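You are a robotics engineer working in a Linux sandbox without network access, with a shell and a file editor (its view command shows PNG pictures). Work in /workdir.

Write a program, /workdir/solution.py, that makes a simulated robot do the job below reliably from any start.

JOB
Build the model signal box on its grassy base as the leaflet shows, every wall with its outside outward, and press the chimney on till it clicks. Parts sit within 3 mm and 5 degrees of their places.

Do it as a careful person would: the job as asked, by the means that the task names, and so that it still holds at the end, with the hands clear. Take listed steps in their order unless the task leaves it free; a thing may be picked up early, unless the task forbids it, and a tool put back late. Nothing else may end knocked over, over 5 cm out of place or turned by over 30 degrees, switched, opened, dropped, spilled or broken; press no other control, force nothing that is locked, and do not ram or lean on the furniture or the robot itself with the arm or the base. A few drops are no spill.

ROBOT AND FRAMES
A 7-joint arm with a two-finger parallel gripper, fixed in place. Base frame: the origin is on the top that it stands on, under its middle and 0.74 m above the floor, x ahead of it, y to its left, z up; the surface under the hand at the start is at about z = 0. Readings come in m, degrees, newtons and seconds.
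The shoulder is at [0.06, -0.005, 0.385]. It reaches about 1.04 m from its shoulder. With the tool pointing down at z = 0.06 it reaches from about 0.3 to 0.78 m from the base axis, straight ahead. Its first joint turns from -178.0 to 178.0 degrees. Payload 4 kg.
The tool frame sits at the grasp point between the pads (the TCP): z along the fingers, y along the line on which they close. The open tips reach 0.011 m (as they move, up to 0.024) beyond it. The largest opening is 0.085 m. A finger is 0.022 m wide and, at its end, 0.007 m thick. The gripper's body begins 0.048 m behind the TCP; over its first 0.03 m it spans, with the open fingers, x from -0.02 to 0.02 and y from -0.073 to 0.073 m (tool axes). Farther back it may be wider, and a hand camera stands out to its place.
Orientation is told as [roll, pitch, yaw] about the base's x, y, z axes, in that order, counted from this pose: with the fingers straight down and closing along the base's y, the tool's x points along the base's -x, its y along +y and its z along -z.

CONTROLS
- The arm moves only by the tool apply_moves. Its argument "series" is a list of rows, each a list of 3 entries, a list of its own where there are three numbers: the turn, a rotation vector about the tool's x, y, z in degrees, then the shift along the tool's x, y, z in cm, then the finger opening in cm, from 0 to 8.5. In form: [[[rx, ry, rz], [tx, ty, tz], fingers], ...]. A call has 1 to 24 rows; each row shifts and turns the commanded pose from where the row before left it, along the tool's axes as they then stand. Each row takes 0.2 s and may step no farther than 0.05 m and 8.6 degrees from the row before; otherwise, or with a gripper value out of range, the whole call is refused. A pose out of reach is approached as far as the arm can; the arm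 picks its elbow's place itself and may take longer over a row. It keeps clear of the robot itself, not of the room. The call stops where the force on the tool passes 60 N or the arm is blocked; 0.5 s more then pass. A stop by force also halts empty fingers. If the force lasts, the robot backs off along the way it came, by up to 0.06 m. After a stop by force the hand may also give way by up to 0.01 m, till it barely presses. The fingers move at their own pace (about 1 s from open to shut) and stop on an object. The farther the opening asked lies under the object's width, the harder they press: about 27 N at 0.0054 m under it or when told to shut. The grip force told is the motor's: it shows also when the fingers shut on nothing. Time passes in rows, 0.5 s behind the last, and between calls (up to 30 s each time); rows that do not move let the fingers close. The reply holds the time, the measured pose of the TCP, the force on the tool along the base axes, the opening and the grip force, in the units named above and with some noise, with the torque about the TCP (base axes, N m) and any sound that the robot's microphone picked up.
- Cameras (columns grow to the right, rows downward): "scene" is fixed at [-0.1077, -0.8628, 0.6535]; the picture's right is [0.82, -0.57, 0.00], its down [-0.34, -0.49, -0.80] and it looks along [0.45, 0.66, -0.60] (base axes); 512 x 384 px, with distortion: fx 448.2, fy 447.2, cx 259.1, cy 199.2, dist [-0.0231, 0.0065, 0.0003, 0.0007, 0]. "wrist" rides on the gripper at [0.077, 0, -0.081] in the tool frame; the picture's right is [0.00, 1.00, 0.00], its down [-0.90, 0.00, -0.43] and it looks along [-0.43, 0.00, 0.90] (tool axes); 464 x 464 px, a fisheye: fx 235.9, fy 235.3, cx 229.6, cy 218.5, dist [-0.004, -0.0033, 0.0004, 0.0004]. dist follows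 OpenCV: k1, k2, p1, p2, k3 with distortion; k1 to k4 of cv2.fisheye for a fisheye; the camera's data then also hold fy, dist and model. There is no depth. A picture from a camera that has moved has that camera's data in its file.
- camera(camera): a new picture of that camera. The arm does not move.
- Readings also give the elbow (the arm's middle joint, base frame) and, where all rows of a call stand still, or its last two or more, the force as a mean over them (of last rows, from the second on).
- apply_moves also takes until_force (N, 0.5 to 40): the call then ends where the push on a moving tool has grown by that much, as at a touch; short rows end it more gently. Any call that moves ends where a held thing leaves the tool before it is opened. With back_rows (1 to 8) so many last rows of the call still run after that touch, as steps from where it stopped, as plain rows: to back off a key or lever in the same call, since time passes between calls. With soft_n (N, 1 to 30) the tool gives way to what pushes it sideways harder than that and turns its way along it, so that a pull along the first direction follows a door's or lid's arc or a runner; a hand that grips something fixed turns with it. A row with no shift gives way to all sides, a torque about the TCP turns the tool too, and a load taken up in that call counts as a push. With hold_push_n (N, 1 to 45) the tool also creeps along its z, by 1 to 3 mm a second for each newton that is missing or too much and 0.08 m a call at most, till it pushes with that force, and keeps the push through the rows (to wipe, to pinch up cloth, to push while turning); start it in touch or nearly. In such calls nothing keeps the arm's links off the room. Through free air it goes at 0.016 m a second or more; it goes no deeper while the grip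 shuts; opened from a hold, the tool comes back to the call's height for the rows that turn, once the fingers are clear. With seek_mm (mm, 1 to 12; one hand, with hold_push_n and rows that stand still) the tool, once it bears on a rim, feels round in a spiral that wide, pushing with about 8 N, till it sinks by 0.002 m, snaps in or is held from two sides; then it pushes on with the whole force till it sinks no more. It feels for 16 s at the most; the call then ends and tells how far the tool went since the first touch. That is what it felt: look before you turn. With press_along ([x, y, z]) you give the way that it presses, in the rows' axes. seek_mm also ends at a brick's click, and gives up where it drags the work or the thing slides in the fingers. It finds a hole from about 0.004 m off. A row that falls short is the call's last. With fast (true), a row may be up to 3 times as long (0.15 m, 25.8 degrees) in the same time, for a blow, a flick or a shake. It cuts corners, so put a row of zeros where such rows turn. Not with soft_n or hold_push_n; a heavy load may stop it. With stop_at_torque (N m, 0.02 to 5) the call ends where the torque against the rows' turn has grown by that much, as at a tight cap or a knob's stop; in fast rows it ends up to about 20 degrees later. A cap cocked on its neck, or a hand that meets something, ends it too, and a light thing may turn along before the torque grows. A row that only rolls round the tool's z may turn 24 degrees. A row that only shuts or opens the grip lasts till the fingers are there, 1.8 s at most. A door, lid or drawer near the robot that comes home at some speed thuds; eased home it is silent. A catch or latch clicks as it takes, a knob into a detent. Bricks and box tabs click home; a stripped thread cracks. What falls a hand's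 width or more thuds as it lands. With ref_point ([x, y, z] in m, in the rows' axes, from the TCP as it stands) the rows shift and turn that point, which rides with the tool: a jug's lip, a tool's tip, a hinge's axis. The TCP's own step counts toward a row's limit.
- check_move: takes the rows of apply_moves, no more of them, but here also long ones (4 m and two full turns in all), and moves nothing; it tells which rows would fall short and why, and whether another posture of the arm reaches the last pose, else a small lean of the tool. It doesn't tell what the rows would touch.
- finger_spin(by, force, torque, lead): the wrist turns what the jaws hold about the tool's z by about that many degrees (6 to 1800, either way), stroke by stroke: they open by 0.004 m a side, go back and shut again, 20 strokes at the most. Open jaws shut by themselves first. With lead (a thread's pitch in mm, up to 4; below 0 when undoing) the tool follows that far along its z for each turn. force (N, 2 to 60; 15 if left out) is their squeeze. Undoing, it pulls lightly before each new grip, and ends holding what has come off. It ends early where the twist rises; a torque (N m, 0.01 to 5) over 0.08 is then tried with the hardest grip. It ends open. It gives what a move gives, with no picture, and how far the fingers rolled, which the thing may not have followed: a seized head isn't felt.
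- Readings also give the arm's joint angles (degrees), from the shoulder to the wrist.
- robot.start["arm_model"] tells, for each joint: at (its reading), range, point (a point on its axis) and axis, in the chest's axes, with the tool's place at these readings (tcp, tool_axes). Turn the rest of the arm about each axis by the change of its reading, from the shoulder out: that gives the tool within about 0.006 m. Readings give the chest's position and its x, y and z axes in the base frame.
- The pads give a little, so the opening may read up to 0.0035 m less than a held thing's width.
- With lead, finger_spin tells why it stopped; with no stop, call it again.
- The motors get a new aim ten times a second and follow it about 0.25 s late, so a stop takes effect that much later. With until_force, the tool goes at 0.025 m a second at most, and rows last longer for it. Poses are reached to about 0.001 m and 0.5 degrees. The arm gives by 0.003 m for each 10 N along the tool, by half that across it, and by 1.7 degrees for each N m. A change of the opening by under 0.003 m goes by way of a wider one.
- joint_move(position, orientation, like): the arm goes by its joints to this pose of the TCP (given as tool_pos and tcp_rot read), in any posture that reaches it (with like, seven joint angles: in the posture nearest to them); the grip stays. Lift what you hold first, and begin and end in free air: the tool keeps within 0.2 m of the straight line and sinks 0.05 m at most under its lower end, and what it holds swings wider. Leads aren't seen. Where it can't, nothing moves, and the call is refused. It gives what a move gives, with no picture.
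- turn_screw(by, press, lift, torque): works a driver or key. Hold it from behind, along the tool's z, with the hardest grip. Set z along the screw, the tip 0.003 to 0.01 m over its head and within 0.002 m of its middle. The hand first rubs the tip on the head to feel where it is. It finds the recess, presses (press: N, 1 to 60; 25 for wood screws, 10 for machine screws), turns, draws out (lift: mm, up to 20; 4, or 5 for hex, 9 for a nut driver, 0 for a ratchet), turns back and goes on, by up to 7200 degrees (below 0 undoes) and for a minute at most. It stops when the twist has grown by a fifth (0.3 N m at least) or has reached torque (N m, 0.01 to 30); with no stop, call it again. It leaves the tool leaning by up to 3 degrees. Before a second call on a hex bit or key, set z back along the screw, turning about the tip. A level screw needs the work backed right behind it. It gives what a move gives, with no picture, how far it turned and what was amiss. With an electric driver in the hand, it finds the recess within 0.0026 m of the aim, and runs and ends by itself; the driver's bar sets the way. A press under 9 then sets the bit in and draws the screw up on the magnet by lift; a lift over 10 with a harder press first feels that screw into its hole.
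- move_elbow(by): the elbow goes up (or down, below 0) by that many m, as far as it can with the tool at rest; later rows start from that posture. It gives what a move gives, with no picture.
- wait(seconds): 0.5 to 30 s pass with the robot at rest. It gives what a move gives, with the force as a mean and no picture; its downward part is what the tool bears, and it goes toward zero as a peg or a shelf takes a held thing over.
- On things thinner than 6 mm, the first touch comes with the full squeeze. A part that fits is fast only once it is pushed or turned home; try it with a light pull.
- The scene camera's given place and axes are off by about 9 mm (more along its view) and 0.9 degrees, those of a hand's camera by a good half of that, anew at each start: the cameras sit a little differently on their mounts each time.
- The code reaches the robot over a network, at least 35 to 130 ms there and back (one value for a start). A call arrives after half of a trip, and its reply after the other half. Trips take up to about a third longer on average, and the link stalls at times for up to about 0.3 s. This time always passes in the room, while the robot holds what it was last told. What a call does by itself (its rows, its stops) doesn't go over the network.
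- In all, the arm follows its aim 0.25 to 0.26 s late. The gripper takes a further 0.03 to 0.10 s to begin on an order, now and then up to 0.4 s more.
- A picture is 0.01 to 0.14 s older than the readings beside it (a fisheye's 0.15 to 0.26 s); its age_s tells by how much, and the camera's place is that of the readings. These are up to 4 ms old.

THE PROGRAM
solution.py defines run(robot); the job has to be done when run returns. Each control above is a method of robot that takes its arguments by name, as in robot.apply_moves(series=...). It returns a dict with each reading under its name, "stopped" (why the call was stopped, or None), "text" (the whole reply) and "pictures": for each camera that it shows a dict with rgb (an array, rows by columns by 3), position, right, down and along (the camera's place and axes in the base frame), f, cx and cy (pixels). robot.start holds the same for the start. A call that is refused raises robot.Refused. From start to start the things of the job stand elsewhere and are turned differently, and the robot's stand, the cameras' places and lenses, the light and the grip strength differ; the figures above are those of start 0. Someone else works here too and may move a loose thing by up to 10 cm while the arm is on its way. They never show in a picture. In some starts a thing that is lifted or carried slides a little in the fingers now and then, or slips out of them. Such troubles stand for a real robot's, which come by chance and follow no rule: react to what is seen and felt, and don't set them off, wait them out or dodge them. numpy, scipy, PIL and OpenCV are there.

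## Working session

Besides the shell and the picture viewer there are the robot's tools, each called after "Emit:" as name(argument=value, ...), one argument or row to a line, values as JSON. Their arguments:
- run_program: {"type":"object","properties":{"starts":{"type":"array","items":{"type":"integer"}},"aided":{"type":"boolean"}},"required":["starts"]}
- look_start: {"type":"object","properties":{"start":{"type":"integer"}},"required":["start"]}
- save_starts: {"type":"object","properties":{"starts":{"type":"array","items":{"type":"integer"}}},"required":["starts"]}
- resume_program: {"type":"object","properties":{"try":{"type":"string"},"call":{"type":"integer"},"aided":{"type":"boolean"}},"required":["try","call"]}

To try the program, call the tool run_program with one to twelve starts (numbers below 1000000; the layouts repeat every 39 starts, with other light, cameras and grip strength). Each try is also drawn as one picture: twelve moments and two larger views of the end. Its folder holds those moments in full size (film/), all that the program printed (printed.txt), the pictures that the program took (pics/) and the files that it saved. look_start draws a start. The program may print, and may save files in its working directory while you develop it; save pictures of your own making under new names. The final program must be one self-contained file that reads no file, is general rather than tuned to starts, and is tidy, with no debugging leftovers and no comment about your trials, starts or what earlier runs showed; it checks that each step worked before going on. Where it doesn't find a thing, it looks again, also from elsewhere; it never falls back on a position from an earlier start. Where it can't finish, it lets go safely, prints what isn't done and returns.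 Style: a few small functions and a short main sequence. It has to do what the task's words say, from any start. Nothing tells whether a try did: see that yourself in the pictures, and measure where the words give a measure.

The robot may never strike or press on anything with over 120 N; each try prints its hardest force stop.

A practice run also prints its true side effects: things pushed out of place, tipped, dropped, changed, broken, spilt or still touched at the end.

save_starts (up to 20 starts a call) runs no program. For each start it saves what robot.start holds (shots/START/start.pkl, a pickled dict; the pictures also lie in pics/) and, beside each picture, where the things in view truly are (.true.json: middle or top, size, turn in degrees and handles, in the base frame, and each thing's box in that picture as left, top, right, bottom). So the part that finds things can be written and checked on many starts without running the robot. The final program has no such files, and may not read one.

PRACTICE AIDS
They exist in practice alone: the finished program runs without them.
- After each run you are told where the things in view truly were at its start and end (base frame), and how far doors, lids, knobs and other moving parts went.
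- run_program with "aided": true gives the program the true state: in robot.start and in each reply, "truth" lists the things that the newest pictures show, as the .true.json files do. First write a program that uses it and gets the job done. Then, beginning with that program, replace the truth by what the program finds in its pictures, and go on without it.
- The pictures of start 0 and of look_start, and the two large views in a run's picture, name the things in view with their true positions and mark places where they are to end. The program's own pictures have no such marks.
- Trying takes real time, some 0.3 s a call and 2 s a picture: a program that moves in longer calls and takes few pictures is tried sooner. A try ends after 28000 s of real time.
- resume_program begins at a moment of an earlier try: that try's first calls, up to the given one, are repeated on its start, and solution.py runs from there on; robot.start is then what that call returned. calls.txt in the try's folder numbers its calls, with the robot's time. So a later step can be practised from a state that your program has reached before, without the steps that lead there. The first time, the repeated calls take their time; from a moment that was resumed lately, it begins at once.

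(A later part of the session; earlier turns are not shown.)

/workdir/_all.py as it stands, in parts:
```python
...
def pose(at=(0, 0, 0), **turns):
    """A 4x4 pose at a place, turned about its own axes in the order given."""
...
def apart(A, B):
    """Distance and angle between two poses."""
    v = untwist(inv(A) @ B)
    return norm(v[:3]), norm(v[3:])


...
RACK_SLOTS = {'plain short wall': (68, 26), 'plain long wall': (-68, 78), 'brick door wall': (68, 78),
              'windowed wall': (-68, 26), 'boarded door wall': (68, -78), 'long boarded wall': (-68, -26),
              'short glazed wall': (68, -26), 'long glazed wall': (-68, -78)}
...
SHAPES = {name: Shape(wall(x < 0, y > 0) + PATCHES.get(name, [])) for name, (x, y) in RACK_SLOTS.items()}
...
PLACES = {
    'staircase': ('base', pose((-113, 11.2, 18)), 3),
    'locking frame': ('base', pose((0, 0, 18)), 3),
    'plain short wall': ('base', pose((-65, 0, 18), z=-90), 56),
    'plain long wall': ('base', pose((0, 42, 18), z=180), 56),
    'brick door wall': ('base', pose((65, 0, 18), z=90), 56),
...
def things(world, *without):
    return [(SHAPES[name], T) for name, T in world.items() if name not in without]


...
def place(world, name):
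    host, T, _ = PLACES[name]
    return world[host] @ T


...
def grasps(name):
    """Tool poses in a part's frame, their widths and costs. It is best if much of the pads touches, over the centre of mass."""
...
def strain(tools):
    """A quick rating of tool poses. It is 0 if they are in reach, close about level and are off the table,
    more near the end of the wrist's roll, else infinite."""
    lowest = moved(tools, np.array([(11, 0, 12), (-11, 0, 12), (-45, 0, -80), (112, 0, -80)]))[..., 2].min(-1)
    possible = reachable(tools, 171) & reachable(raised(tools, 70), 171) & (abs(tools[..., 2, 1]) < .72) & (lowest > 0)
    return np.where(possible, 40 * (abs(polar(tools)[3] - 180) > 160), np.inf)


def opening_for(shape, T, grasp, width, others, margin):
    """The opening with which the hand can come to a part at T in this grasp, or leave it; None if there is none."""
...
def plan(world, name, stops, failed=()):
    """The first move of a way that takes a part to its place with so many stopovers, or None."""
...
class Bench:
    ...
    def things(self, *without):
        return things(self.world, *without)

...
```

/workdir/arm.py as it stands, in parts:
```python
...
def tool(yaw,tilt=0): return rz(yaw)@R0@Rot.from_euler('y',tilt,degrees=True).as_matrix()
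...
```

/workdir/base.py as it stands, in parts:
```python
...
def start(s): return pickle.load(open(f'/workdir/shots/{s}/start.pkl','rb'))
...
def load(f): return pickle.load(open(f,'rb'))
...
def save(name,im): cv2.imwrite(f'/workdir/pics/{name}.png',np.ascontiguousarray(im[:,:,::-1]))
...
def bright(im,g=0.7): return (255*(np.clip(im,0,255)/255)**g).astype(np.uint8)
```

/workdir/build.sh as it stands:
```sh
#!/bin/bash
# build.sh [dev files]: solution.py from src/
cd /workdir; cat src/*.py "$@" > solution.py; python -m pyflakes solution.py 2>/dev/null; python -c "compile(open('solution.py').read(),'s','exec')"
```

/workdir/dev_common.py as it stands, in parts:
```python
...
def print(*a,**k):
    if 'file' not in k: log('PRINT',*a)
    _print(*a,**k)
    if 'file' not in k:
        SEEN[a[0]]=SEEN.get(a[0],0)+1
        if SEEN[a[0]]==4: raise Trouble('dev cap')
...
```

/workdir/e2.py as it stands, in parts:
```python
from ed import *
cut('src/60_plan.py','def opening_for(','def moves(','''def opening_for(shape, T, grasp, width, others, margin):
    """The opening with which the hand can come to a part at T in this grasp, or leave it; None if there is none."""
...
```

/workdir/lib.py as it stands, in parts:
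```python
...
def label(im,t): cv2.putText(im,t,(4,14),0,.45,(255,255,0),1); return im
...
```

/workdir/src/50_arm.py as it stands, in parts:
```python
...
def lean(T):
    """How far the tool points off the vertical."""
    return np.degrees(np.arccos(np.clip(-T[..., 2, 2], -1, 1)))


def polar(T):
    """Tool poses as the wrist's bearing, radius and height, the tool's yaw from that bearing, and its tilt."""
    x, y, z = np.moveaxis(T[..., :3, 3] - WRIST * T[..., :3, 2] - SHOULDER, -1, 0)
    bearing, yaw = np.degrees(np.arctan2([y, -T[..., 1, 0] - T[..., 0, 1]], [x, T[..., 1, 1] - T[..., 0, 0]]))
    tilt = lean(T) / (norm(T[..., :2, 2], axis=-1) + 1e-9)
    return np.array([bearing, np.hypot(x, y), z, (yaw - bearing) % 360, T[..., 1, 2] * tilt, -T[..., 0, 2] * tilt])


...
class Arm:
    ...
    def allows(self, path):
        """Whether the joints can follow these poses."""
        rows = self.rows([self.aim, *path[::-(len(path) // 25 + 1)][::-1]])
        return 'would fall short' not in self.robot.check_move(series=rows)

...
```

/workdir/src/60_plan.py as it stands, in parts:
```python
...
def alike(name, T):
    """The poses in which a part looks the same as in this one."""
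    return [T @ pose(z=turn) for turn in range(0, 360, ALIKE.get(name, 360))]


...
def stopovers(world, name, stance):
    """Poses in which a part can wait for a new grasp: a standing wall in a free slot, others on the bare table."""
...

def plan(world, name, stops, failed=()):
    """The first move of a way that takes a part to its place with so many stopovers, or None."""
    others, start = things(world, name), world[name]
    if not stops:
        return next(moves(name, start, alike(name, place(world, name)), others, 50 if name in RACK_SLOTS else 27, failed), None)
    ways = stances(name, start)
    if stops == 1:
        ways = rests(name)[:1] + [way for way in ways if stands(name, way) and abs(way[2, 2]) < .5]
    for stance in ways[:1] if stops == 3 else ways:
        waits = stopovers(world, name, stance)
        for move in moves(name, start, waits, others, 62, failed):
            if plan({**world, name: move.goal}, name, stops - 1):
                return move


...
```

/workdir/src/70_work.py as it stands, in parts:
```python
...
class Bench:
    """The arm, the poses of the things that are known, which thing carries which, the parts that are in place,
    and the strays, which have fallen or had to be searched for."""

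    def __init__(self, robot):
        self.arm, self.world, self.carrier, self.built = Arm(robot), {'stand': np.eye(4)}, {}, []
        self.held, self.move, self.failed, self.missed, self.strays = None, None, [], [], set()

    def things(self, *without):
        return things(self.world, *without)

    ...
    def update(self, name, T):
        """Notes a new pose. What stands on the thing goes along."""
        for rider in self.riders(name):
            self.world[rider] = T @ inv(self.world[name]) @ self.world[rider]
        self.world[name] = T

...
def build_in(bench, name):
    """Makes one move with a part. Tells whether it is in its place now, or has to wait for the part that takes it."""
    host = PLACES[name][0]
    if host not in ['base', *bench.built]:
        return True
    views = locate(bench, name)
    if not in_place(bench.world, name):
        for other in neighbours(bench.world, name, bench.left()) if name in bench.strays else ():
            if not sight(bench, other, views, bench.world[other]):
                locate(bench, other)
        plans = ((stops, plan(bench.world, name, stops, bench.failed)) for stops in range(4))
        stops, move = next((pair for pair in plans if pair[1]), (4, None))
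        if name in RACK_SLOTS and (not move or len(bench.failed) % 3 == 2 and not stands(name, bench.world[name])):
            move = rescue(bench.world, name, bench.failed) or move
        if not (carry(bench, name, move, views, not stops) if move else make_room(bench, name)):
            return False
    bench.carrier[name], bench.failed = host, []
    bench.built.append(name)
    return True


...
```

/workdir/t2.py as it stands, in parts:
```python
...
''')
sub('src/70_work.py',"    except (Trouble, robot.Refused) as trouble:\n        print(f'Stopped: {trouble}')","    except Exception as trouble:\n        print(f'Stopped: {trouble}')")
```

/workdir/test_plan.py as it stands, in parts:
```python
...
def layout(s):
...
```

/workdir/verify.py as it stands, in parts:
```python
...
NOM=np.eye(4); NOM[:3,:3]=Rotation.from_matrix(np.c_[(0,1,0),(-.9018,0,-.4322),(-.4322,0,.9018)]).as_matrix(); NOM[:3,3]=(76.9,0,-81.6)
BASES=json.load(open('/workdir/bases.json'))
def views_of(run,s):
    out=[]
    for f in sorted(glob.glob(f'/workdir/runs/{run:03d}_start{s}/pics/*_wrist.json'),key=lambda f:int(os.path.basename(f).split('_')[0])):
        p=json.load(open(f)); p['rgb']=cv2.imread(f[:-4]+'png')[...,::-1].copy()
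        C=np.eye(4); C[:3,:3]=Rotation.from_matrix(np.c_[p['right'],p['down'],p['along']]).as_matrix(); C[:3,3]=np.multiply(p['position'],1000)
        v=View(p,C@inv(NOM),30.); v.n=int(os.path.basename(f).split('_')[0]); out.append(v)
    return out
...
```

Emit:
run_program(
  starts=[258,297,230,231,232,233,259,262,241,252,268,254],
  aided=false,
)

```text
start 258: the program ran to its end; ended at 995 s after 555 calls; force stops 0; side effects: none; picture: runs/034_start258/film.png
truly, at the start (base frame, m): grassy kit base middle [0.329, -0.119, 0.04], turned 85.0 degrees; windowed long brick wall middle [0.311, 0.236, 0.034], turned -90.0 degrees; plain long brick wall middle [0.363, 0.236, 0.034], turned -90.0 degrees; plain short brick wall middle [0.311, 0.1, 0.034], turned -90.0 degrees; brick door wall middle [0.363, 0.1, 0.034], turned -90.0 degrees; long glazed wall middle [0.207, 0.236, 0.031], turned -90.0 degrees; long boarded wall middle [0.259, 0.236, 0.031], turned -90.0 degrees; boarded door wall middle [0.207, 0.1, 0.031], turned -90.0 degrees; short glazed wall middle [0.259, 0.1, 0.031], turned -90.0 degrees; locking frame middle [0.123, -0.452, 0.017], turned -170.0 degrees; cabin floor middle [0.252, -0.37, 0.041], turned -90.0 degrees; lever frame middle [0.474, -0.621, 0.014], turned 85.0 degrees; round stove middle [0.474, -0.516, 0.008], turned 90.0 degrees; slate roof middle [0.381, -0.391, 0.03], turned 87.0 degrees; brick staircase middle [0.024, -0.567, 0.031], turned 29.0 degrees; brick chimney middle [0.59, -0.431, 0.018], turned -19.0 degrees
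truly, at the end (base frame, m): grassy kit base middle [0.329, -0.119, 0.04], turned 85.0 degrees; plain long brick wall middle [0.291, -0.08, 0.046], turned -95.0 degrees; brick door wall middle [0.338, -0.019, 0.046], turned 175.0 degrees; long glazed wall middle [0.207, 0.236, 0.031], turned -90.0 degrees; long boarded wall middle [0.29, -0.078, 0.105], turned -95.0 degrees; boarded door wall middle [0.326, -0.147, 0.105], turned -5.0 degrees; short glazed wall middle [0.259, 0.1, 0.031], turned -90.0 degrees; cabin floor middle [0.332, -0.083, 0.102], turned 85.0 degrees; lever frame middle [0.351, -0.093, 0.094], turned 85.0 degrees; round stove middle [0.318, -0.043, 0.098], turned -29.0 degrees; slate roof middle [0.381, -0.391, 0.03], turned 87.0 degrees; brick staircase middle [0.31, -0.195, 0.049], turned 85.0 degrees; brick chimney middle [0.59, -0.431, 0.018], turned -19.0 degrees; signal box leaflet middle [0.57, -0.12, 0.133], turned -90.0 degrees; fittings board middle [0.3, -0.415, 0.007], turned -90.0 degrees; slotted wall board middle [0.285, 0.18, 0.008], turned -90.0 degrees
Stopped: the rows must be a list of 1 to 24 entries
Not in place: short glazed wall, long glazed wall, roof, chimney

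start 297: the program ran to its end; ended at 1304 s after 727 calls; force stops 0; side effects: none; picture: runs/034_start297/film.png
truly, at the start (base frame, m): grassy kit base middle [0.329, -0.119, 0.04], turned 85.0 degrees; windowed long brick wall middle [0.311, 0.236, 0.034], turned -90.0 degrees; plain long brick wall middle [0.363, 0.236, 0.034], turned -90.0 degrees; plain short brick wall middle [0.311, 0.1, 0.034], turned -90.0 degrees; brick door wall middle [0.363, 0.1, 0.034], turned -90.0 degrees; long glazed wall middle [0.207, 0.236, 0.031], turned -90.0 degrees; long boarded wall middle [0.259, 0.236, 0.031], turned -90.0 degrees; boarded door wall middle [0.207, 0.1, 0.031], turned -90.0 degrees; short glazed wall middle [0.259, 0.1, 0.031], turned -90.0 degrees; locking frame middle [0.123, -0.452, 0.017], turned -170.0 degrees; cabin floor middle [0.252, -0.37, 0.041], turned -90.0 degrees; lever frame middle [0.474, -0.621, 0.014], turned 85.0 degrees; round stove middle [0.474, -0.516, 0.008], turned 90.0 degrees; slate roof middle [0.381, -0.391, 0.03], turned 87.0 degrees; brick staircase middle [0.024, -0.567, 0.031], turned 29.0 degrees; brick chimney middle [0.59, -0.431, 0.018], turned -19.0 degrees
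truly, at the end (base frame, m): grassy kit base middle [0.329, -0.119, 0.04], turned 85.0 degrees; plain long brick wall middle [0.291, -0.079, 0.046], turned -95.0 degrees; plain short brick wall middle [0.326, -0.148, 0.046], turned -5.0 degrees; long boarded wall middle [0.29, -0.079, 0.105], turned -95.0 degrees; boarded door wall middle [0.325, -0.148, 0.105], turned -5.0 degrees; cabin floor middle [0.331, -0.084, 0.102], turned 85.0 degrees; slate roof middle [0.33, -0.084, 0.148], turned 85.0 degrees; brick staircase middle [0.31, -0.194, 0.049], turned 85.0 degrees; brick chimney middle [0.302, -0.039, 0.167], turned 175.0 degrees; signal box leaflet middle [0.57, -0.12, 0.133], turned -90.0 degrees; slotted wall board middle [0.286, 0.18, 0.008], turned -90.0 degrees
stove: it is not where it was

start 230: the program ran to its end; ended at 1270 s after 677 calls; force stops 0; side effects: none; picture: runs/034_start230/film.png
truly, at the start (base frame, m): grassy kit base middle [0.295, -0.17, 0.04], turned -90.0 degrees; windowed long brick wall middle [0.311, 0.186, 0.034], turned -90.0 degrees; plain long brick wall middle [0.363, 0.186, 0.034], turned -90.0 degrees; plain short brick wall middle [0.311, 0.05, 0.034], turned -90.0 degrees; brick door wall middle [0.363, 0.05, 0.034], turned -90.0 degrees; long glazed wall middle [0.207, 0.186, 0.031], turned -90.0 degrees; long boarded wall middle [0.259, 0.186, 0.031], turned -90.0 degrees; boarded door wall middle [0.207, 0.05, 0.031], turned -90.0 degrees; short glazed wall middle [0.259, 0.05, 0.031], turned -90.0 degrees; locking frame middle [0.135, -0.377, 0.018], turned -136.0 degrees; cabin floor middle [0.08, -0.542, 0.031], turned 114.0 degrees; lever frame middle [0.364, -0.58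, 0.02], turned 15.0 degrees; round stove middle [0.483, -0.525, 0.018], turned 91.0 degrees; slate roof middle [0.393, -0.425, 0.03], turned -90.0 degrees; brick staircase middle [0.274, -0.666, 0.031], turned 169.0 degrees; brick chimney middle [0.433, -0.256, 0.018], turned 55.0 degrees
truly, at the end (base frame, m): grassy kit base middle [0.295, -0.17, 0.04], turned -90.0 degrees; windowed long brick wall middle [0.253, -0.206, 0.046], turned -90.0 degrees; brick door wall middle [0.295, -0.271, 0.046], turned 0.0 degrees; long glazed wall middle [0.253, -0.205, 0.105], turned -90.0 degrees; short glazed wall middle [0.295, -0.27, 0.105], turned 0.0 degrees; cabin floor middle [0.296, -0.205, 0.102], turned -90.0 degrees; round stove middle [0.314, -0.243, 0.098], turned 83.0 degrees; slate roof middle [0.297, -0.205, 0.148], turned -90.0 degrees; brick staircase middle [0.307, -0.093, 0.049], turned -90.0 degrees; brick chimney middle [0.329, -0.247, 0.167], turned 180.0 degrees; signal box leaflet middle [0.57, -0.17, 0.133], turned -90.0 degrees; fittings board middle [0.3, -0.465, 0.007], turned -90.0 degrees
boarded door wall: it has slipped

start 231: the program ran to its end; ended at 1279 s after 746 calls; force stops 0; side effects: none; picture: runs/034_start231/film.png
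truly, at the start (base frame, m): grassy kit base middle [0.295, -0.07, 0.04], turned -90.0 degrees; windowed long brick wall middle [0.297, 0.278, 0.034], turned -85.0 degrees; plain long brick wall middle [0.349, 0.283, 0.034], turned -85.0 degrees; plain short brick wall middle [0.31, 0.142, 0.034], turned -85.0 degrees; brick door wall middle [0.362, 0.147, 0.034], turned -85.0 degrees; long glazed wall middle [0.194, 0.268, 0.031], turned -85.0 degrees; long boarded wall middle [0.245, 0.273, 0.031], turned -85.0 degrees; boarded door wall middle [0.207, 0.132, 0.031], turned -85.0 degrees; short glazed wall middle [0.258, 0.137, 0.031], turned -85.0 degrees; locking frame middle [0.372, -0.338, 0.019], turned -98.0 degrees; cabin floor middle [0.252, -0.32, 0.041], turned -90.0 degrees; lever frame middle [0.078, -0.364, 0.014], turned -149.0 degrees; round stove middle [0.439, -0.154, 0.018], turned -20.0 degrees; slate roof middle [0.498, -0.398, 0.028], turned -150.0 degrees; brick staircase middle [0.395, -0.218, 0.035], turned -87.0 degrees; brick chimney middle [0.086, -0.232, 0.018], turned 127.0 degrees
truly, at the end (base frame, m): grassy kit base middle [0.295, -0.07, 0.04], turned -90.0 degrees; windowed long brick wall middle [0.253, -0.105, 0.046], turned -90.0 degrees; brick door wall middle [0.295, -0.171, 0.046], turned 0.0 degrees; long glazed wall middle [0.253, -0.106, 0.105], turned -91.0 degrees; short glazed wall middle [0.294, -0.171, 0.105], turned 0.0 degrees; cabin floor middle [0.295, -0.106, 0.102], turned -91.0 degrees; slate roof middle [0.296, -0.106, 0.148], turned -91.0 degrees; brick chimney middle [0.327, -0.148, 0.167], turned 89.0 degrees; signal box leaflet middle [0.57, -0.07, 0.133], turned -90.0 degrees; fittings board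 middle [0.3, -0.365, 0.007], turned -90.0 degrees

start 232: the program ran to its end; ended at 1175 s after 636 calls; force stops 0; side effects: none; picture: runs/034_start232/film.png
truly, at the start (base frame, m): grassy kit base middle [0.296, -0.112, 0.04], turned -82.0 degrees; windowed long brick wall middle [0.311, 0.236, 0.034], turned -90.0 degrees; plain long brick wall middle [0.363, 0.236, 0.034], turned -90.0 degrees; plain short brick wall middle [0.311, 0.1, 0.034], turned -90.0 degrees; brick door wall middle [0.363, 0.1, 0.034], turned -90.0 degrees; long glazed wall middle [0.207, 0.236, 0.031], turned -90.0 degrees; long boarded wall middle [0.259, 0.236, 0.031], turned -90.0 degrees; boarded door wall middle [0.207, 0.1, 0.031], turned -90.0 degrees; short glazed wall middle [0.259, 0.1, 0.031], turned -90.0 degrees; locking frame middle [0.088, -0.272, 0.013], turned -92.0 degrees; cabin floor middle [0.226, -0.386, 0.041], turned 28.0 degrees; lever frame middle [0.163, -0.578, 0.007], turned -21.0 degrees; round stove middle [0.437, -0.183, 0.018], turned 25.0 degrees; slate roof middle [0.393, -0.375, 0.03], turned -90.0 degrees; brick staircase middle [0.427, -0.505, 0.037], turned 87.0 degrees; brick chimney middle [0.064, -0.45, 0.018], turned -99.0 degrees
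truly, at the end (base frame, m): grassy kit base middle [0.296, -0.112, 0.04], turned -82.0 degrees; windowed long brick wall middle [0.26, -0.154, 0.046], turned -81.0 degrees; brick door wall middle [0.311, -0.212, 0.046], turned 8.0 degrees; long glazed wall middle [0.261, -0.154, 0.105], turned -82.0 degrees; short glazed wall middle [0.312, -0.213, 0.105], turned 8.0 degrees; cabin floor middle [0.302, -0.148, 0.102], turned -82.0 degrees; slate roof middle [0.303, -0.148, 0.148], turned -82.0 degrees; brick staircase middle [0.297, -0.035, 0.049], turned -82.0 degrees; brick chimney middle [0.341, -0.185, 0.167], turned 8.0 degrees; signal box leaflet middle [0.57, -0.12, 0.133], turned -90.0 degrees; fittings board middle [0.3, -0.415, 0.007], turned -90.0 degrees

start 233: the program ran to its end; ended at 1062 s after 593 calls; force stops 0; side effects: none; picture: runs/034_start233/film.png
truly, at the start (base frame, m): grassy kit base middle [0.3, -0.132, 0.04], turned -86.0 degrees; windowed long brick wall middle [0.311, 0.236, 0.034], turned -90.0 degrees; plain long brick wall middle [0.363, 0.236, 0.034], turned -90.0 degrees; plain short brick wall middle [0.311, 0.1, 0.034], turned -90.0 degrees; brick door wall middle [0.363, 0.1, 0.034], turned -90.0 degrees; long glazed wall middle [0.207, 0.236, 0.031], turned -90.0 degrees; long boarded wall middle [0.259, 0.236, 0.031], turned -90.0 degrees; boarded door wall middle [0.207, 0.1, 0.031], turned -90.0 degrees; short glazed wall middle [0.259, 0.1, 0.031], turned -90.0 degrees; locking frame middle [0.143, -0.538, 0.019], turned -159.0 degrees; cabin floor middle [0.252, -0.384, 0.041], turned -90.0 degrees; lever frame middle [0.222, -0.544, 0.02], turned 143.0 degrees; round stove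 middle [0.315, -0.6, 0.018], turned -103.0 degrees; slate roof middle [0.393, -0.388, 0.03], turned -90.0 degrees; brick staircase middle [0.074, -0.377, 0.031], turned 129.0 degrees; brick chimney middle [0.443, -0.507, 0.024], turned -166.0 degrees
truly, at the end (base frame, m): grassy kit base middle [0.3, -0.132, 0.04], turned -86.0 degrees; windowed long brick wall middle [0.261, -0.171, 0.046], turned -86.0 degrees; brick door wall middle [0.306, -0.233, 0.046], turned 4.0 degrees; long glazed wall middle [0.261, -0.171, 0.105], turned -86.0 degrees; short glazed wall middle [0.308, -0.234, 0.105], turned 4.0 degrees; cabin floor middle [0.303, -0.169, 0.102], turned -86.0 degrees; slate roof middle [0.303, -0.169, 0.148], turned -86.0 degrees; brick staircase middle [0.306, -0.055, 0.049], turned -86.0 degrees; brick chimney middle [0.338, -0.209, 0.167], turned -86.0 degrees; signal box leaflet middle [0.548, -0.038, 0.133], turned -89.0 degrees; fittings board middle [0.3, -0.429, 0.007], turned -90.0 degrees

start 259: the program ran to its end; ended at 1334 s after 714 calls; force stops 0; side effects: none; picture: runs/034_start259/film.png
truly, at the start (base frame, m): grassy kit base middle [0.304, -0.124, 0.04], turned -1.0 degrees; windowed long brick wall middle [0.301, 0.218, 0.034], turned -87.0 degrees; plain long brick wall middle [0.353, 0.221, 0.034], turned -87.0 degrees; plain short brick wall middle [0.308, 0.082, 0.034], turned -87.0 degrees; brick door wall middle [0.36, 0.085, 0.034], turned -87.0 degrees; long glazed wall middle [0.197, 0.212, 0.031], turned -87.0 degrees; long boarded wall middle [0.249, 0.215, 0.031], turned -87.0 degrees; boarded door wall middle [0.205, 0.076, 0.031], turned -87.0 degrees; short glazed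 wall middle [0.257, 0.079, 0.031], turned -87.0 degrees; locking frame middle [0.309, -0.557, 0.017], turned -151.0 degrees; cabin floor middle [0.252, -0.37, 0.041], turned -90.0 degrees; lever frame middle [0.209, -0.519, 0.02], turned -4.0 degrees; round stove middle [0.622, -0.466, 0.018], turned -23.0 degrees; slate roof middle [0.393, -0.375, 0.03], turned -90.0 degrees; brick staircase middle [0.161, -0.581, 0.031], turned -180.0 degrees; brick chimney middle [0.124, -0.504, 0.008], turned 170.0 degrees
truly, at the end (base frame, m): grassy kit base middle [0.304, -0.124, 0.04], turned -1.0 degrees; plain short brick wall middle [0.275, -0.123, 0.046], turned -91.0 degrees; brick door wall middle [0.404, -0.126, 0.046], turned 89.0 degrees; cabin floor middle [0.34, -0.124, 0.102], turned -1.0 degrees; slate roof middle [0.34, -0.124, 0.148], turned -1.0 degrees; brick staircase middle [0.227, -0.111, 0.049], turned -1.0 degrees; brick chimney middle [0.383, -0.093, 0.167], turned 89.0 degrees; signal box leaflet middle [0.57, -0.12, 0.133], turned -90.0 degrees; slotted wall board middle [0.279, 0.161, 0.008], turned -87.0 degrees

start 262: the program ran to its end; ended at 1222 s after 659 calls; force stops 0; side effects: none; picture: runs/034_start262/film.png
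truly, at the start (base frame, m): grassy kit base middle [0.311, -0.119, 0.04], turned -91.0 degrees; windowed long brick wall middle [0.311, 0.236, 0.034], turned -90.0 degrees; plain long brick wall middle [0.363, 0.236, 0.034], turned -90.0 degrees; plain short brick wall middle [0.311, 0.1, 0.034], turned -90.0 degrees; brick door wall middle [0.363, 0.1, 0.034], turned -90.0 degrees; long glazed wall middle [0.207, 0.236, 0.031], turned -90.0 degrees; long boarded wall middle [0.259, 0.236, 0.031], turned -90.0 degrees; boarded door wall middle [0.207, 0.1, 0.031], turned -90.0 degrees; short glazed wall middle [0.259, 0.1, 0.031], turned -90.0 degrees; locking frame middle [0.079, -0.56, 0.013], turned 103.0 degrees; cabin floor middle [0.252, -0.37, 0.041], turned -90.0 degrees; lever frame middle [0.545, -0.535, 0.014], turned 92.0 degrees; round stove middle [0.185, -0.576, 0.018], turned -67.0 degrees; slate roof middle [0.378, -0.411, 0.03], turned -86.0 degrees; brick staircase middle [0.045, -0.349, 0.031], turned -6.0 degrees; brick chimney middle [0.434, -0.21, 0.018], turned -37.0 degrees
truly, at the end (base frame, m): grassy kit base middle [0.311, -0.119, 0.04], turned -91.0 degrees; windowed long brick wall middle [0.269, -0.154, 0.046], turned -91.0 degrees; brick door wall middle [0.309, -0.22, 0.046], turned -1.0 degrees; long glazed wall middle [0.268, -0.154, 0.105], turned -92.0 degrees; short glazed wall middle [0.309, -0.22, 0.105], turned -1.0 degrees; cabin floor middle [0.31, -0.155, 0.102], turned -91.0 degrees; slate roof middle [0.311, -0.156, 0.148], turned -92.0 degrees; brick staircase middle [0.324, -0.043, 0.049], turned -91.0 degrees; brick chimney middle [0.342, -0.199, 0.167], turned 88.0 degrees; signal box leaflet middle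 [0.57, -0.12, 0.133], turned -90.0 degrees; fittings board middle [0.3, -0.415, 0.007], turned -90.0 degrees
lever frame: it is not where it was

start 241: the program ran to its end; ended at 1424 s after 837 calls; force stops 0; side effects: none; picture: runs/034_start241/film.png
truly, at the start (base frame, m): grassy kit base middle [0.311, -0.122, 0.04], turned -92.0 degrees; windowed long brick wall middle [0.311, 0.236, 0.034], turned -90.0 degrees; plain long brick wall middle [0.363, 0.236, 0.034], turned -90.0 degrees; plain short brick wall middle [0.311, 0.1, 0.034], turned -90.0 degrees; brick door wall middle [0.363, 0.1, 0.034], turned -90.0 degrees; long glazed wall middle [0.207, 0.236, 0.031], turned -90.0 degrees; long boarded wall middle [0.259, 0.236, 0.031], turned -90.0 degrees; boarded door wall middle [0.207, 0.1, 0.031], turned -90.0 degrees; short glazed wall middle [0.259, 0.1, 0.031], turned -90.0 degrees; locking frame middle [0.2, -0.525, 0.019], turned 38.0 degrees; cabin floor middle [0.252, -0.37, 0.041], turned -90.0 degrees; lever frame middle [0.342, -0.636, 0.014], turned -17.0 degrees; round stove middle [0.125, -0.337, 0.008], turned 91.0 degrees; slate roof middle [0.448, -0.416, 0.03], turned -174.0 degrees; brick staircase middle [0.073, -0.4, 0.031], turned 65.0 degrees; brick chimney middle [0.45, -0.526, 0.024], turned -55.0 degrees
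truly, at the end (base frame, m): grassy kit base middle [0.311, -0.122, 0.04], turned -92.0 degrees; windowed long brick wall middle [0.268, -0.156, 0.046], turned -92.0 degrees; plain long brick wall middle [0.353, -0.159, 0.046], turned 88.0 degrees; brick door wall middle [0.308, -0.223, 0.046], turned -2.0 degrees; long glazed wall middle [0.268, -0.157, 0.105], turned -92.0 degrees; short glazed wall middle [0.309, -0.223, 0.105], turned -2.0 degrees; cabin floor middle [0.311, -0.158, 0.102], turned -92.0 degrees; slate roof middle [0.309, -0.159, 0.148], turned -92.0 degrees; brick staircase middle [0.326, -0.045, 0.049], turned -92.0 degrees; brick chimney middle [0.34, -0.202, 0.167], turned -2.0 degrees; signal box leaflet middle [0.571, -0.119, 0.133], turned -90.0 degrees; fittings board middle [0.3, -0.415, 0.007], turned -90.0 degrees
roof: it has slipped

start 252: the program ran to its end; ended at 1382 s after 801 calls; force stops 0; side effects: none; picture: runs/034_start252/film.png
truly, at the start (base frame, m): grassy kit base middle [0.365, -0.013, 0.04], turned -94.0 degrees; windowed long brick wall middle [0.311, 0.336, 0.034], turned -90.0 degrees; plain long brick wall middle [0.363, 0.336, 0.034], turned -90.0 degrees; plain short brick wall middle [0.311, 0.2, 0.034], turned -90.0 degrees; brick door wall middle [0.363, 0.2, 0.034], turned -90.0 degrees; long glazed wall middle [0.207, 0.336, 0.031], turned -90.0 degrees; long boarded wall middle [0.259, 0.336, 0.031], turned -90.0 degrees; boarded door wall middle [0.207, 0.2, 0.031], turned -90.0 degrees; short glazed wall middle [0.259, 0.2, 0.031], turned -90.0 degrees; locking frame middle [0.091, -0.465, 0.013], turned 7.0 degrees; cabin floor middle [0.273, -0.301, 0.04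], turned -160.0 degrees; lever frame middle [0.056, -0.25, 0.014], turned -44.0 degrees; round stove middle [0.069, -0.332, 0.018], turned -7.0 degrees; slate roof middle [0.474, -0.316, 0.029], turned 176.0 degrees; brick staircase middle [0.102, -0.287, 0.011], turned -61.0 degrees; brick chimney middle [0.324, -0.491, 0.018], turned -127.0 degrees
truly, at the end (base frame, m): grassy kit base middle [0.365, -0.013, 0.04], turned -94.0 degrees; windowed long brick wall middle [0.321, -0.045, 0.046], turned -94.0 degrees; brick door wall middle [0.357, -0.114, 0.046], turned -4.0 degrees; long glazed wall middle [0.321, -0.045, 0.105], turned -94.0 degrees; short glazed wall middle [0.358, -0.114, 0.105], turned -5.0 degrees; cabin floor middle [0.363, -0.048, 0.102], turned -94.0 degrees; slate roof middle [0.363, -0.048, 0.148], turned -94.0 degrees; brick chimney middle [0.392, -0.092, 0.167], turned -4.0 degrees; signal box leaflet middle [0.57, -0.02, 0.133], turned -90.0 degrees; fittings board middle [0.3, -0.315, 0.007], turned -90.0 degrees

start 268: the program ran to its end; ended at 1265 s after 685 calls; force stops 0; side effects: none; picture: runs/034_start268/film.png
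truly, at the start (base frame, m): grassy kit base middle [0.295, -0.18, 0.04], turned -92.0 degrees; windowed long brick wall middle [0.311, 0.186, 0.034], turned -90.0 degrees; plain long brick wall middle [0.363, 0.186, 0.034], turned -90.0 degrees; plain short brick wall middle [0.311, 0.05, 0.034], turned -90.0 degrees; brick door wall middle [0.363, 0.05, 0.034], turned -90.0 degrees; long glazed wall middle [0.207, 0.186, 0.031], turned -90.0 degrees; long boarded wall middle [0.259, 0.186, 0.031], turned -90.0 degrees; boarded door wall middle [0.207, 0.05, 0.031], turned -90.0 degrees; short glazed wall middle [0.259, 0.05, 0.031], turned -90.0 degrees; locking frame middle [0.269, -0.616, 0.009], turned 8.0 degrees; cabin floor middle [0.252, -0.42, 0.041], turned -90.0 degrees; lever frame middle [0.066, -0.45, 0.014], turned -2.0 degrees; round stove middle [0.17, -0.517, 0.024], turned 107.0 degrees; slate roof middle [0.41, -0.467, 0.03], turned -171.0 degrees; brick staircase middle [0.068, -0.286, 0.031], turned -9.0 degrees; brick chimney middle [0.422, -0.233, 0.018], turned -78.0 degrees
truly, at the end (base frame, m): grassy kit base middle [0.295, -0.18, 0.04], turned -92.0 degrees; windowed long brick wall middle [0.252, -0.215, 0.046], turned -92.0 degrees; brick door wall middle [0.292, -0.281, 0.046], turned -2.0 degrees; long glazed wall middle [0.253, -0.214, 0.105], turned -92.0 degrees; short glazed wall middle [0.292, -0.281, 0.105], turned -2.0 degrees; cabin floor middle [0.294, -0.216, 0.102], turned -92.0 degrees; slate roof middle [0.295, -0.216, 0.148], turned -92.0 degrees; brick chimney middle [0.326, -0.259, 0.167], turned -92.0 degrees; signal box leaflet middle [0.57, -0.17, 0.133], turned -90.0 degrees; fittings board middle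 [0.3, -0.465, 0.007], turned -90.0 degrees
locking frame: it is not where it was

start 254: the program ran to its end; ended at 2506 s after 1379 calls; force stops 0; side effects: none; picture: runs/034_start254/film.png
truly, at the start (base frame, m): grassy kit base middle [0.287, -0.067, 0.04], turned -79.0 degrees; windowed long brick wall middle [0.261, 0.286, 0.034], turned -90.0 degrees; plain long brick wall middle [0.313, 0.286, 0.034], turned -90.0 degrees; plain short brick wall middle [0.261, 0.15, 0.034], turned -90.0 degrees; brick door wall middle [0.313, 0.15, 0.034], turned -90.0 degrees; long glazed wall middle [0.157, 0.286, 0.031], turned -90.0 degrees; long boarded wall middle [0.209, 0.286, 0.031], turned -90.0 degrees; boarded door wall middle [0.157, 0.15, 0.031], turned -90.0 degrees; short glazed wall middle [0.209, 0.15, 0.031], turned -90.0 degrees; locking frame middle [0.049, -0.442, 0.013], turned 25.0 degrees; cabin floor middle [0.014, -0.309, 0.028], turned 102.0 degrees; lever frame middle [0.368, -0.34, 0.02], turned -133.0 degrees; round stove middle [0.283, -0.559, 0.018], turned 96.0 degrees; slate roof middle [0.408, -0.457, 0.03], turned -6.0 degrees; brick staircase middle [0.187, -0.325, 0.037], turned -141.0 degrees; brick chimney middle [0.117, -0.336, 0.024], turned -153.0 degrees
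truly, at the end (base frame, m): grassy kit base middle [0.238, -0.072, 0.04], turned -79.0 degrees; windowed long brick wall middle [0.203, -0.116, 0.046], turned -80.0 degrees; plain short brick wall middle [0.232, -0.044, 0.046], turned -169.0 degrees; long glazed wall middle [0.209, 0.285, 0.031], turned -90.0 degrees; long boarded wall middle [0.286, -0.101, 0.105], turned 101.0 degrees; boarded door wall middle [0.233, -0.044, 0.105], turned -169.0 degrees; short glazed wall middle [0.256, -0.172, 0.105], turned 11.0 degrees; cabin floor middle [0.244, -0.108, 0.102], turned -79.0 degrees; lever frame middle [0.224, -0.104, 0.094], turned -79.0 degrees; round stove middle [0.269, -0.142, 0.098], turned 124.0 degrees; slate roof middle [0.408, -0.457, 0.03], turned -6.0 degrees; brick staircase middle [0.235, 0.005, 0.049], turned -80.0 degrees; brick chimney middle [0.117, -0.336, 0.024], turned -153.0 degrees; slotted wall board middle [0.234, 0.23, 0.008], turned -90.0 degrees
base: the views of it disagree
Stopped: the long glazed wall keeps failing
Not in place: long glazed wall, roof, chimney
```

```bash
cd /workdir
python3 - <<'EOF'
def sub(f,a,b):
    s=open(f).read(); assert s.count(a)==1,(f,a,s.count(a)); open(f,'w').write(s.replace(a,b))
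sub('src/50_arm.py',"path[::-(len(path) // 25 + 1)][::-1]","path[::-len(path) // 24][::-1]")
assert all(1<=len(list(range(n))[::-n//24])<=24 and list(range(n))[::-n//24][0]==n-1 for n in range(1,400))
EOF
cat > v16.py <<'EOF'
import sys; sys.argv=sys.argv[:1]
from test_seq import *
import verify
V=verify.views_of(34,254)
for v in V[-9:]: print(v.n,v.tool[:3,3].round(),polar(v.tool).round())
W=layout(20); W['base']=pose((238,-72,0),z=-79)@pose((35.7,0,0)); n='long glazed wall'
for k in list(PLACES)[:12]: W[k]=place(W,k)
for k in range(3):
    stops,m=next(((s,m) for s in range(4) if (m:=plan(W,n,s))),(0,None))
    if not m: print('none'); break
    print(stops,(inv(W['rack'])@m.goal)[:3,[0,3]].T.round().tolist(),'pick',polar(m.start@m.grasp).round(),'put',polar(m.goal@m.grasp).round(),m.opening,m.release)
    if not stops: break
    W[n]=m.goal
tools,widths,costs=grasps(n); G=place(W,n)
ok=(strain(G@tools)<np.inf)&(lean(G@tools)<62); print('reachable at place',ok.sum(),np.unique(lean(G@tools[ok]).round()))
O=things(W,n); good=[j for j in np.flatnonzero(ok) if widths[j]==5 and opening_for(SHAPES[n],G,tools[j],5,O,1.5)]
print(len(good),collections.Counter((int(lean(G@tools[j]).round()),int(polar(G@tools[j])[3]//10*10)) for j in good))
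for slot,(x,y) in RACK_SLOTS.items():
    for turn in (0,180):
        S=W['rack']@pose((x,y,6),z=turn); c=[j for j in good if lean(G@tools[j])<50 and strain(S@tools[j])<np.inf]
        print((x,y,turn),len(c),sum(bool(opening_for(SHAPES[n],S,tools[j],5,O,1)) for j in c[::3]),end=' | ')
EOF
timeout 280 python3 v16.py
```

```text
1347 [193. 288. 109.] [ 92. 341.  -7. 248. -10. -28.]
1351 [206. 289.  97.] [ 66. 349.  20. 203.  -6.  -1.]
1362 [210. 289. 134.] [ 65. 353.  57. 205.  -6.   0.]
1382 [193. 289. 110.] [ 92. 341.  -7. 248. -10. -28.]
1386 [206. 287.  97.] [ 66. 348.  20. 204.  -6.  -1.]
1399 [207. 289. 135.] [ 65. 353.  58. 205.  -6.  -0.]
1417 [192. 289. 109.] [ 92. 341.  -7. 248. -10. -28.]
1421 [205. 288.  97.] [ 67. 347.  20. 203.  -6.  -1.]
1429 [208. 288. 136.] [ 65. 352.  59. 205.  -6.  -0.]
1 [[1.0, 0.0, 0.0], [-68.0, 26.0, 6.0]] pick [ 73. 335. -25. 197.  -6.  -0.] put [ 58. 379. -25. 212.  -6.  -0.] 17.0 17.0
0 [[1.0, 0.0, 0.0], [333.0, -31.0, 80.0]] pick [ 43. 276. -39. 227.  18.   0.] put [-52. 266.  35. 333.  18.   3.] 17.0 17.0
reachable at place 1192 [12. 18. 24. 30. 36. 42. 48. 54. 60.]
961 Counter({(18, 330): 70, (18, 150): 70, (24, 330): 70, (24, 150): 70, (30, 330): 69, (30, 150): 69, (42, 340): 66, (42, 160): 66, (48, 340): 59, (48, 160): 58, (36, 340): 44, (36, 160): 44, (54, 340): 44, (54, 160): 44, (60, 340): 30, (60, 160): 30, (36, 330): 20, (36, 150): 20, (12, 330): 9, (12, 150): 9})
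(68, 26, 0) 0 0 | (68, 26, 180) 813 269 | (-68, 78, 0) 813 269 | (-68, 78, 180) 813 271 | (68, 78, 0) 813 228 | (68, 78, 180) 813 269 | (-68, 26, 0) 218 73 | (-68, 26, 180) 813 271 | (68, -78, 0) 0 0 | (68, -78, 180) 813 0 | (-68, -26, 0) 0 0 | (-68, -26, 180) 813 271 | (68, -26, 0) 0 0 | (68, -26, 180) 813 269 | (-68, -78, 0) 0 0 | (-68, -78, 180) 813 271 | 
```

```bash
cd /workdir; python3 - <<'EOF'
def sub(f,a,b):
    s=open(f).read(); assert s.count(a)==1,(f,a,s.count(a)); open(f,'w').write(s.replace(a,b))
sub('src/60_plan.py','''def plan(world, name, stops, failed=()):
    """The first move of a way that takes a part to its place with so many stopovers, or None."""
''','''def plan(world, name, stops, failed=(), visited=()):
    """The first move of a way that takes a part to its place with so many stopovers, or None.
    It does not lead back to a visited pose from which as many were needed."""
''')
sub('src/60_plan.py','''    for stance in ways[:1] if stops == 3 else ways:
        waits = stopovers(world, name, stance)
''','''    dead_ends = [T for P, needed in visited if needed >= stops for T in alike(name, P)]
    for stance in ways[:1] if stops == 3 else ways:
        waits = [T for T in stopovers(world, name, stance) if all(max(apart(T, P)) > 10 for P in dead_ends)]
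''')
sub('src/70_work.py','''        plans = ((stops, plan(bench.world, name, stops, bench.failed)) for stops in range(4))
        stops, move = next((pair for pair in plans if pair[1]), (4, None))
''','''        plans = ((stops, plan(bench.world, name, stops, bench.failed, bench.visited[name])) for stops in range(4))
        stops, move = next((pair for pair in plans if pair[1]), (4, None))
        bench.visited[name].append((bench.world[name], stops))
''')
sub('src/70_work.py','''None, None, [], [], set()
''','''None, None, [], [], set()
        self.visited = {name: [] for name in PLACES}
''')
EOF
cat > v16.py <<'EOF'
import sys; sys.argv=sys.argv[:1]
from test_seq import *
n='long glazed wall'
for bx in (238,239,240,242):
  W=layout(20); W['base']=pose((bx,-72,0),z=-79)@pose((35.7,0,0)); vis=[]; o=''
  for k in list(PLACES)[:12]: W[k]=place(W,k)
  for k in range(6):
    stops,m=next(((s,m) for s in range(k<2,4) if (m:=plan(W,n,s,[],vis))),(0,None)); vis.append((W[n],stops))
    o+=f"{stops}->{(inv(W['rack'])@m.goal)[:2,3].round()} "
    if not stops: break
    W[n]=m.goal@pose((1,-.5,0),x=1)
  print(bx,o)
EOF
cat > v17.py <<'EOF'
from verify import *
T=[]
for s in (297,262,268):
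    V=views_of(34,s); hi=[i for i,v in enumerate(V) if i>10 and v.tool[2,3]>310][0]
    for v in (V[hi-2],V[hi-1],V[hi+6],V[hi+7]):
        print(s,v.n,v.tool[:3,3].round(),polar(v.tool).round()); T.append(label(bright(cv2.resize(v.rgb[60:360,80:380],(260,260))),f'{s} #{v.n}'))
save('a',np.vstack([np.hstack(T[i:i+4]) for i in range(0,12,4)]))
EOF
timeout 100 python3 v16.py > o1 2>&1 & python3 v17.py; wait; cat o1
```

```text
297 41 [ 485. -487.   66.] [-49. 647. -10. 109.  -0.   0.]
297 47 [ 474. -517.   72.] [-51. 668.  -4. 237.   0.   1.]
297 76 [ 476. -484.   64.] [-49. 638. -12. 129.  -0.   0.]
297 80 [ 458. -495.   69.] [-67. 527. -73. 100.  -2. -38.]
262 405 [ 540. -508.   78.] [-47. 700.   3. 147.  -0.   0.]
262 409 [ 545. -532.   74.] [-46. 696.  -3. 137.  -6.   0.]
262 434 [ 551. -569.   63.] [-44. 703. -23. 124. -15.   3.]
262 439 [ 522. -593.   71.] [-65. 643. -71.  98.  -2. -38.]
268 79 [ 241. -635.   64.] [-74. 661. -11. 294.   0.  -0.]
268 84 [ 268. -618.   61.] [-71. 651. -14. 169.  -0.  -0.]
268 113 [ 203. -640.   64.] [-77. 657. -12. 137.   0.   0.]
268 117 [ 174. -649.   69.] [-97. 643. -73. 130.  -2. -38.]
238 1->[-68.  26.] 1->[-68.  26.] 0->[333. -31.] 
239 1->[-68. -26.] 1->[-68. -26.] 1->[-68.  26.] 0->[333. -30.] 
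240 1->[-68. -26.] 1->[-68. -26.] 1->[-68.  26.] 0->[333. -29.] 
242 1->[-68. -26.] 1->[-68. -26.] 1->[-68.  26.] 0->[333. -27.] 
```

View /workdir/pics/a.png

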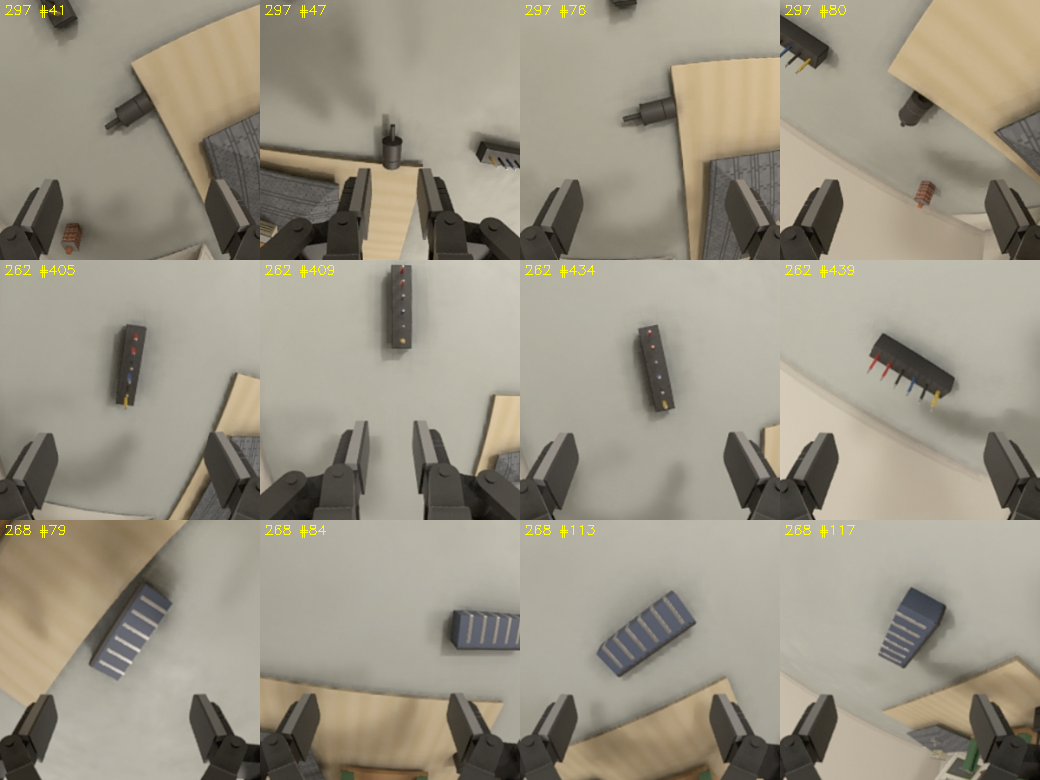

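```bash
cd /workdir; python3 - <<'EOF'
def sub(f,a,b):
    s=open(f).read(); assert s.count(a)==1,(f,a,s.count(a)); open(f,'w').write(s.replace(a,b))
sub('src/70_work.py','''    and the strays, which have fallen or had to be searched for."""''','''    the strays, which have fallen or had to be searched for, and the poses that each part has been in."""''')
import json
b=json.load(open('/workdir/bases.json'))
b.update({"297":[329,-119,85],"230":[295,-170,-90],"231":[295,-70,-90],"232":[296,-112,-82],"233":[300,-132,-86],"259":[304,-124,-1],"262":[311,-119,-91],"241":[311,-122,-92],"252":[365,-13,-94],"268":[295,-180,-92]})
json.dump(b,open('/workdir/bases.json','w'))
EOF
./build.sh; cp solution.py final_035.py; md5sum solution.py; python3 -c "import solution"; diff final_034.py solution.py | grep '^>'
```

```text
043c49834ad7943cf45463e7ca1f8958  solution.py
>         rows = self.rows([self.aim, *path[::-len(path) // 24][::-1]])
> def plan(world, name, stops, failed=(), visited=()):
>     """The first move of a way that takes a part to its place with so many stopovers, or None.
>     It does not lead back to a visited pose from which as many were needed."""
>     dead_ends = [T for P, needed in visited if needed >= stops for T in alike(name, P)]
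>         waits = [T for T in stopovers(world, name, stance) if all(max(apart(T, P)) > 10 for P in dead_ends)]
>     the strays, which have fallen or had to be searched for, and the poses that each part has been in."""
>         self.visited = {name: [] for name in PLACES}
>         plans = ((stops, plan(bench.world, name, stops, bench.failed, bench.visited[name])) for stops in range(4))
>         bench.visited[name].append((bench.world[name], stops))
```

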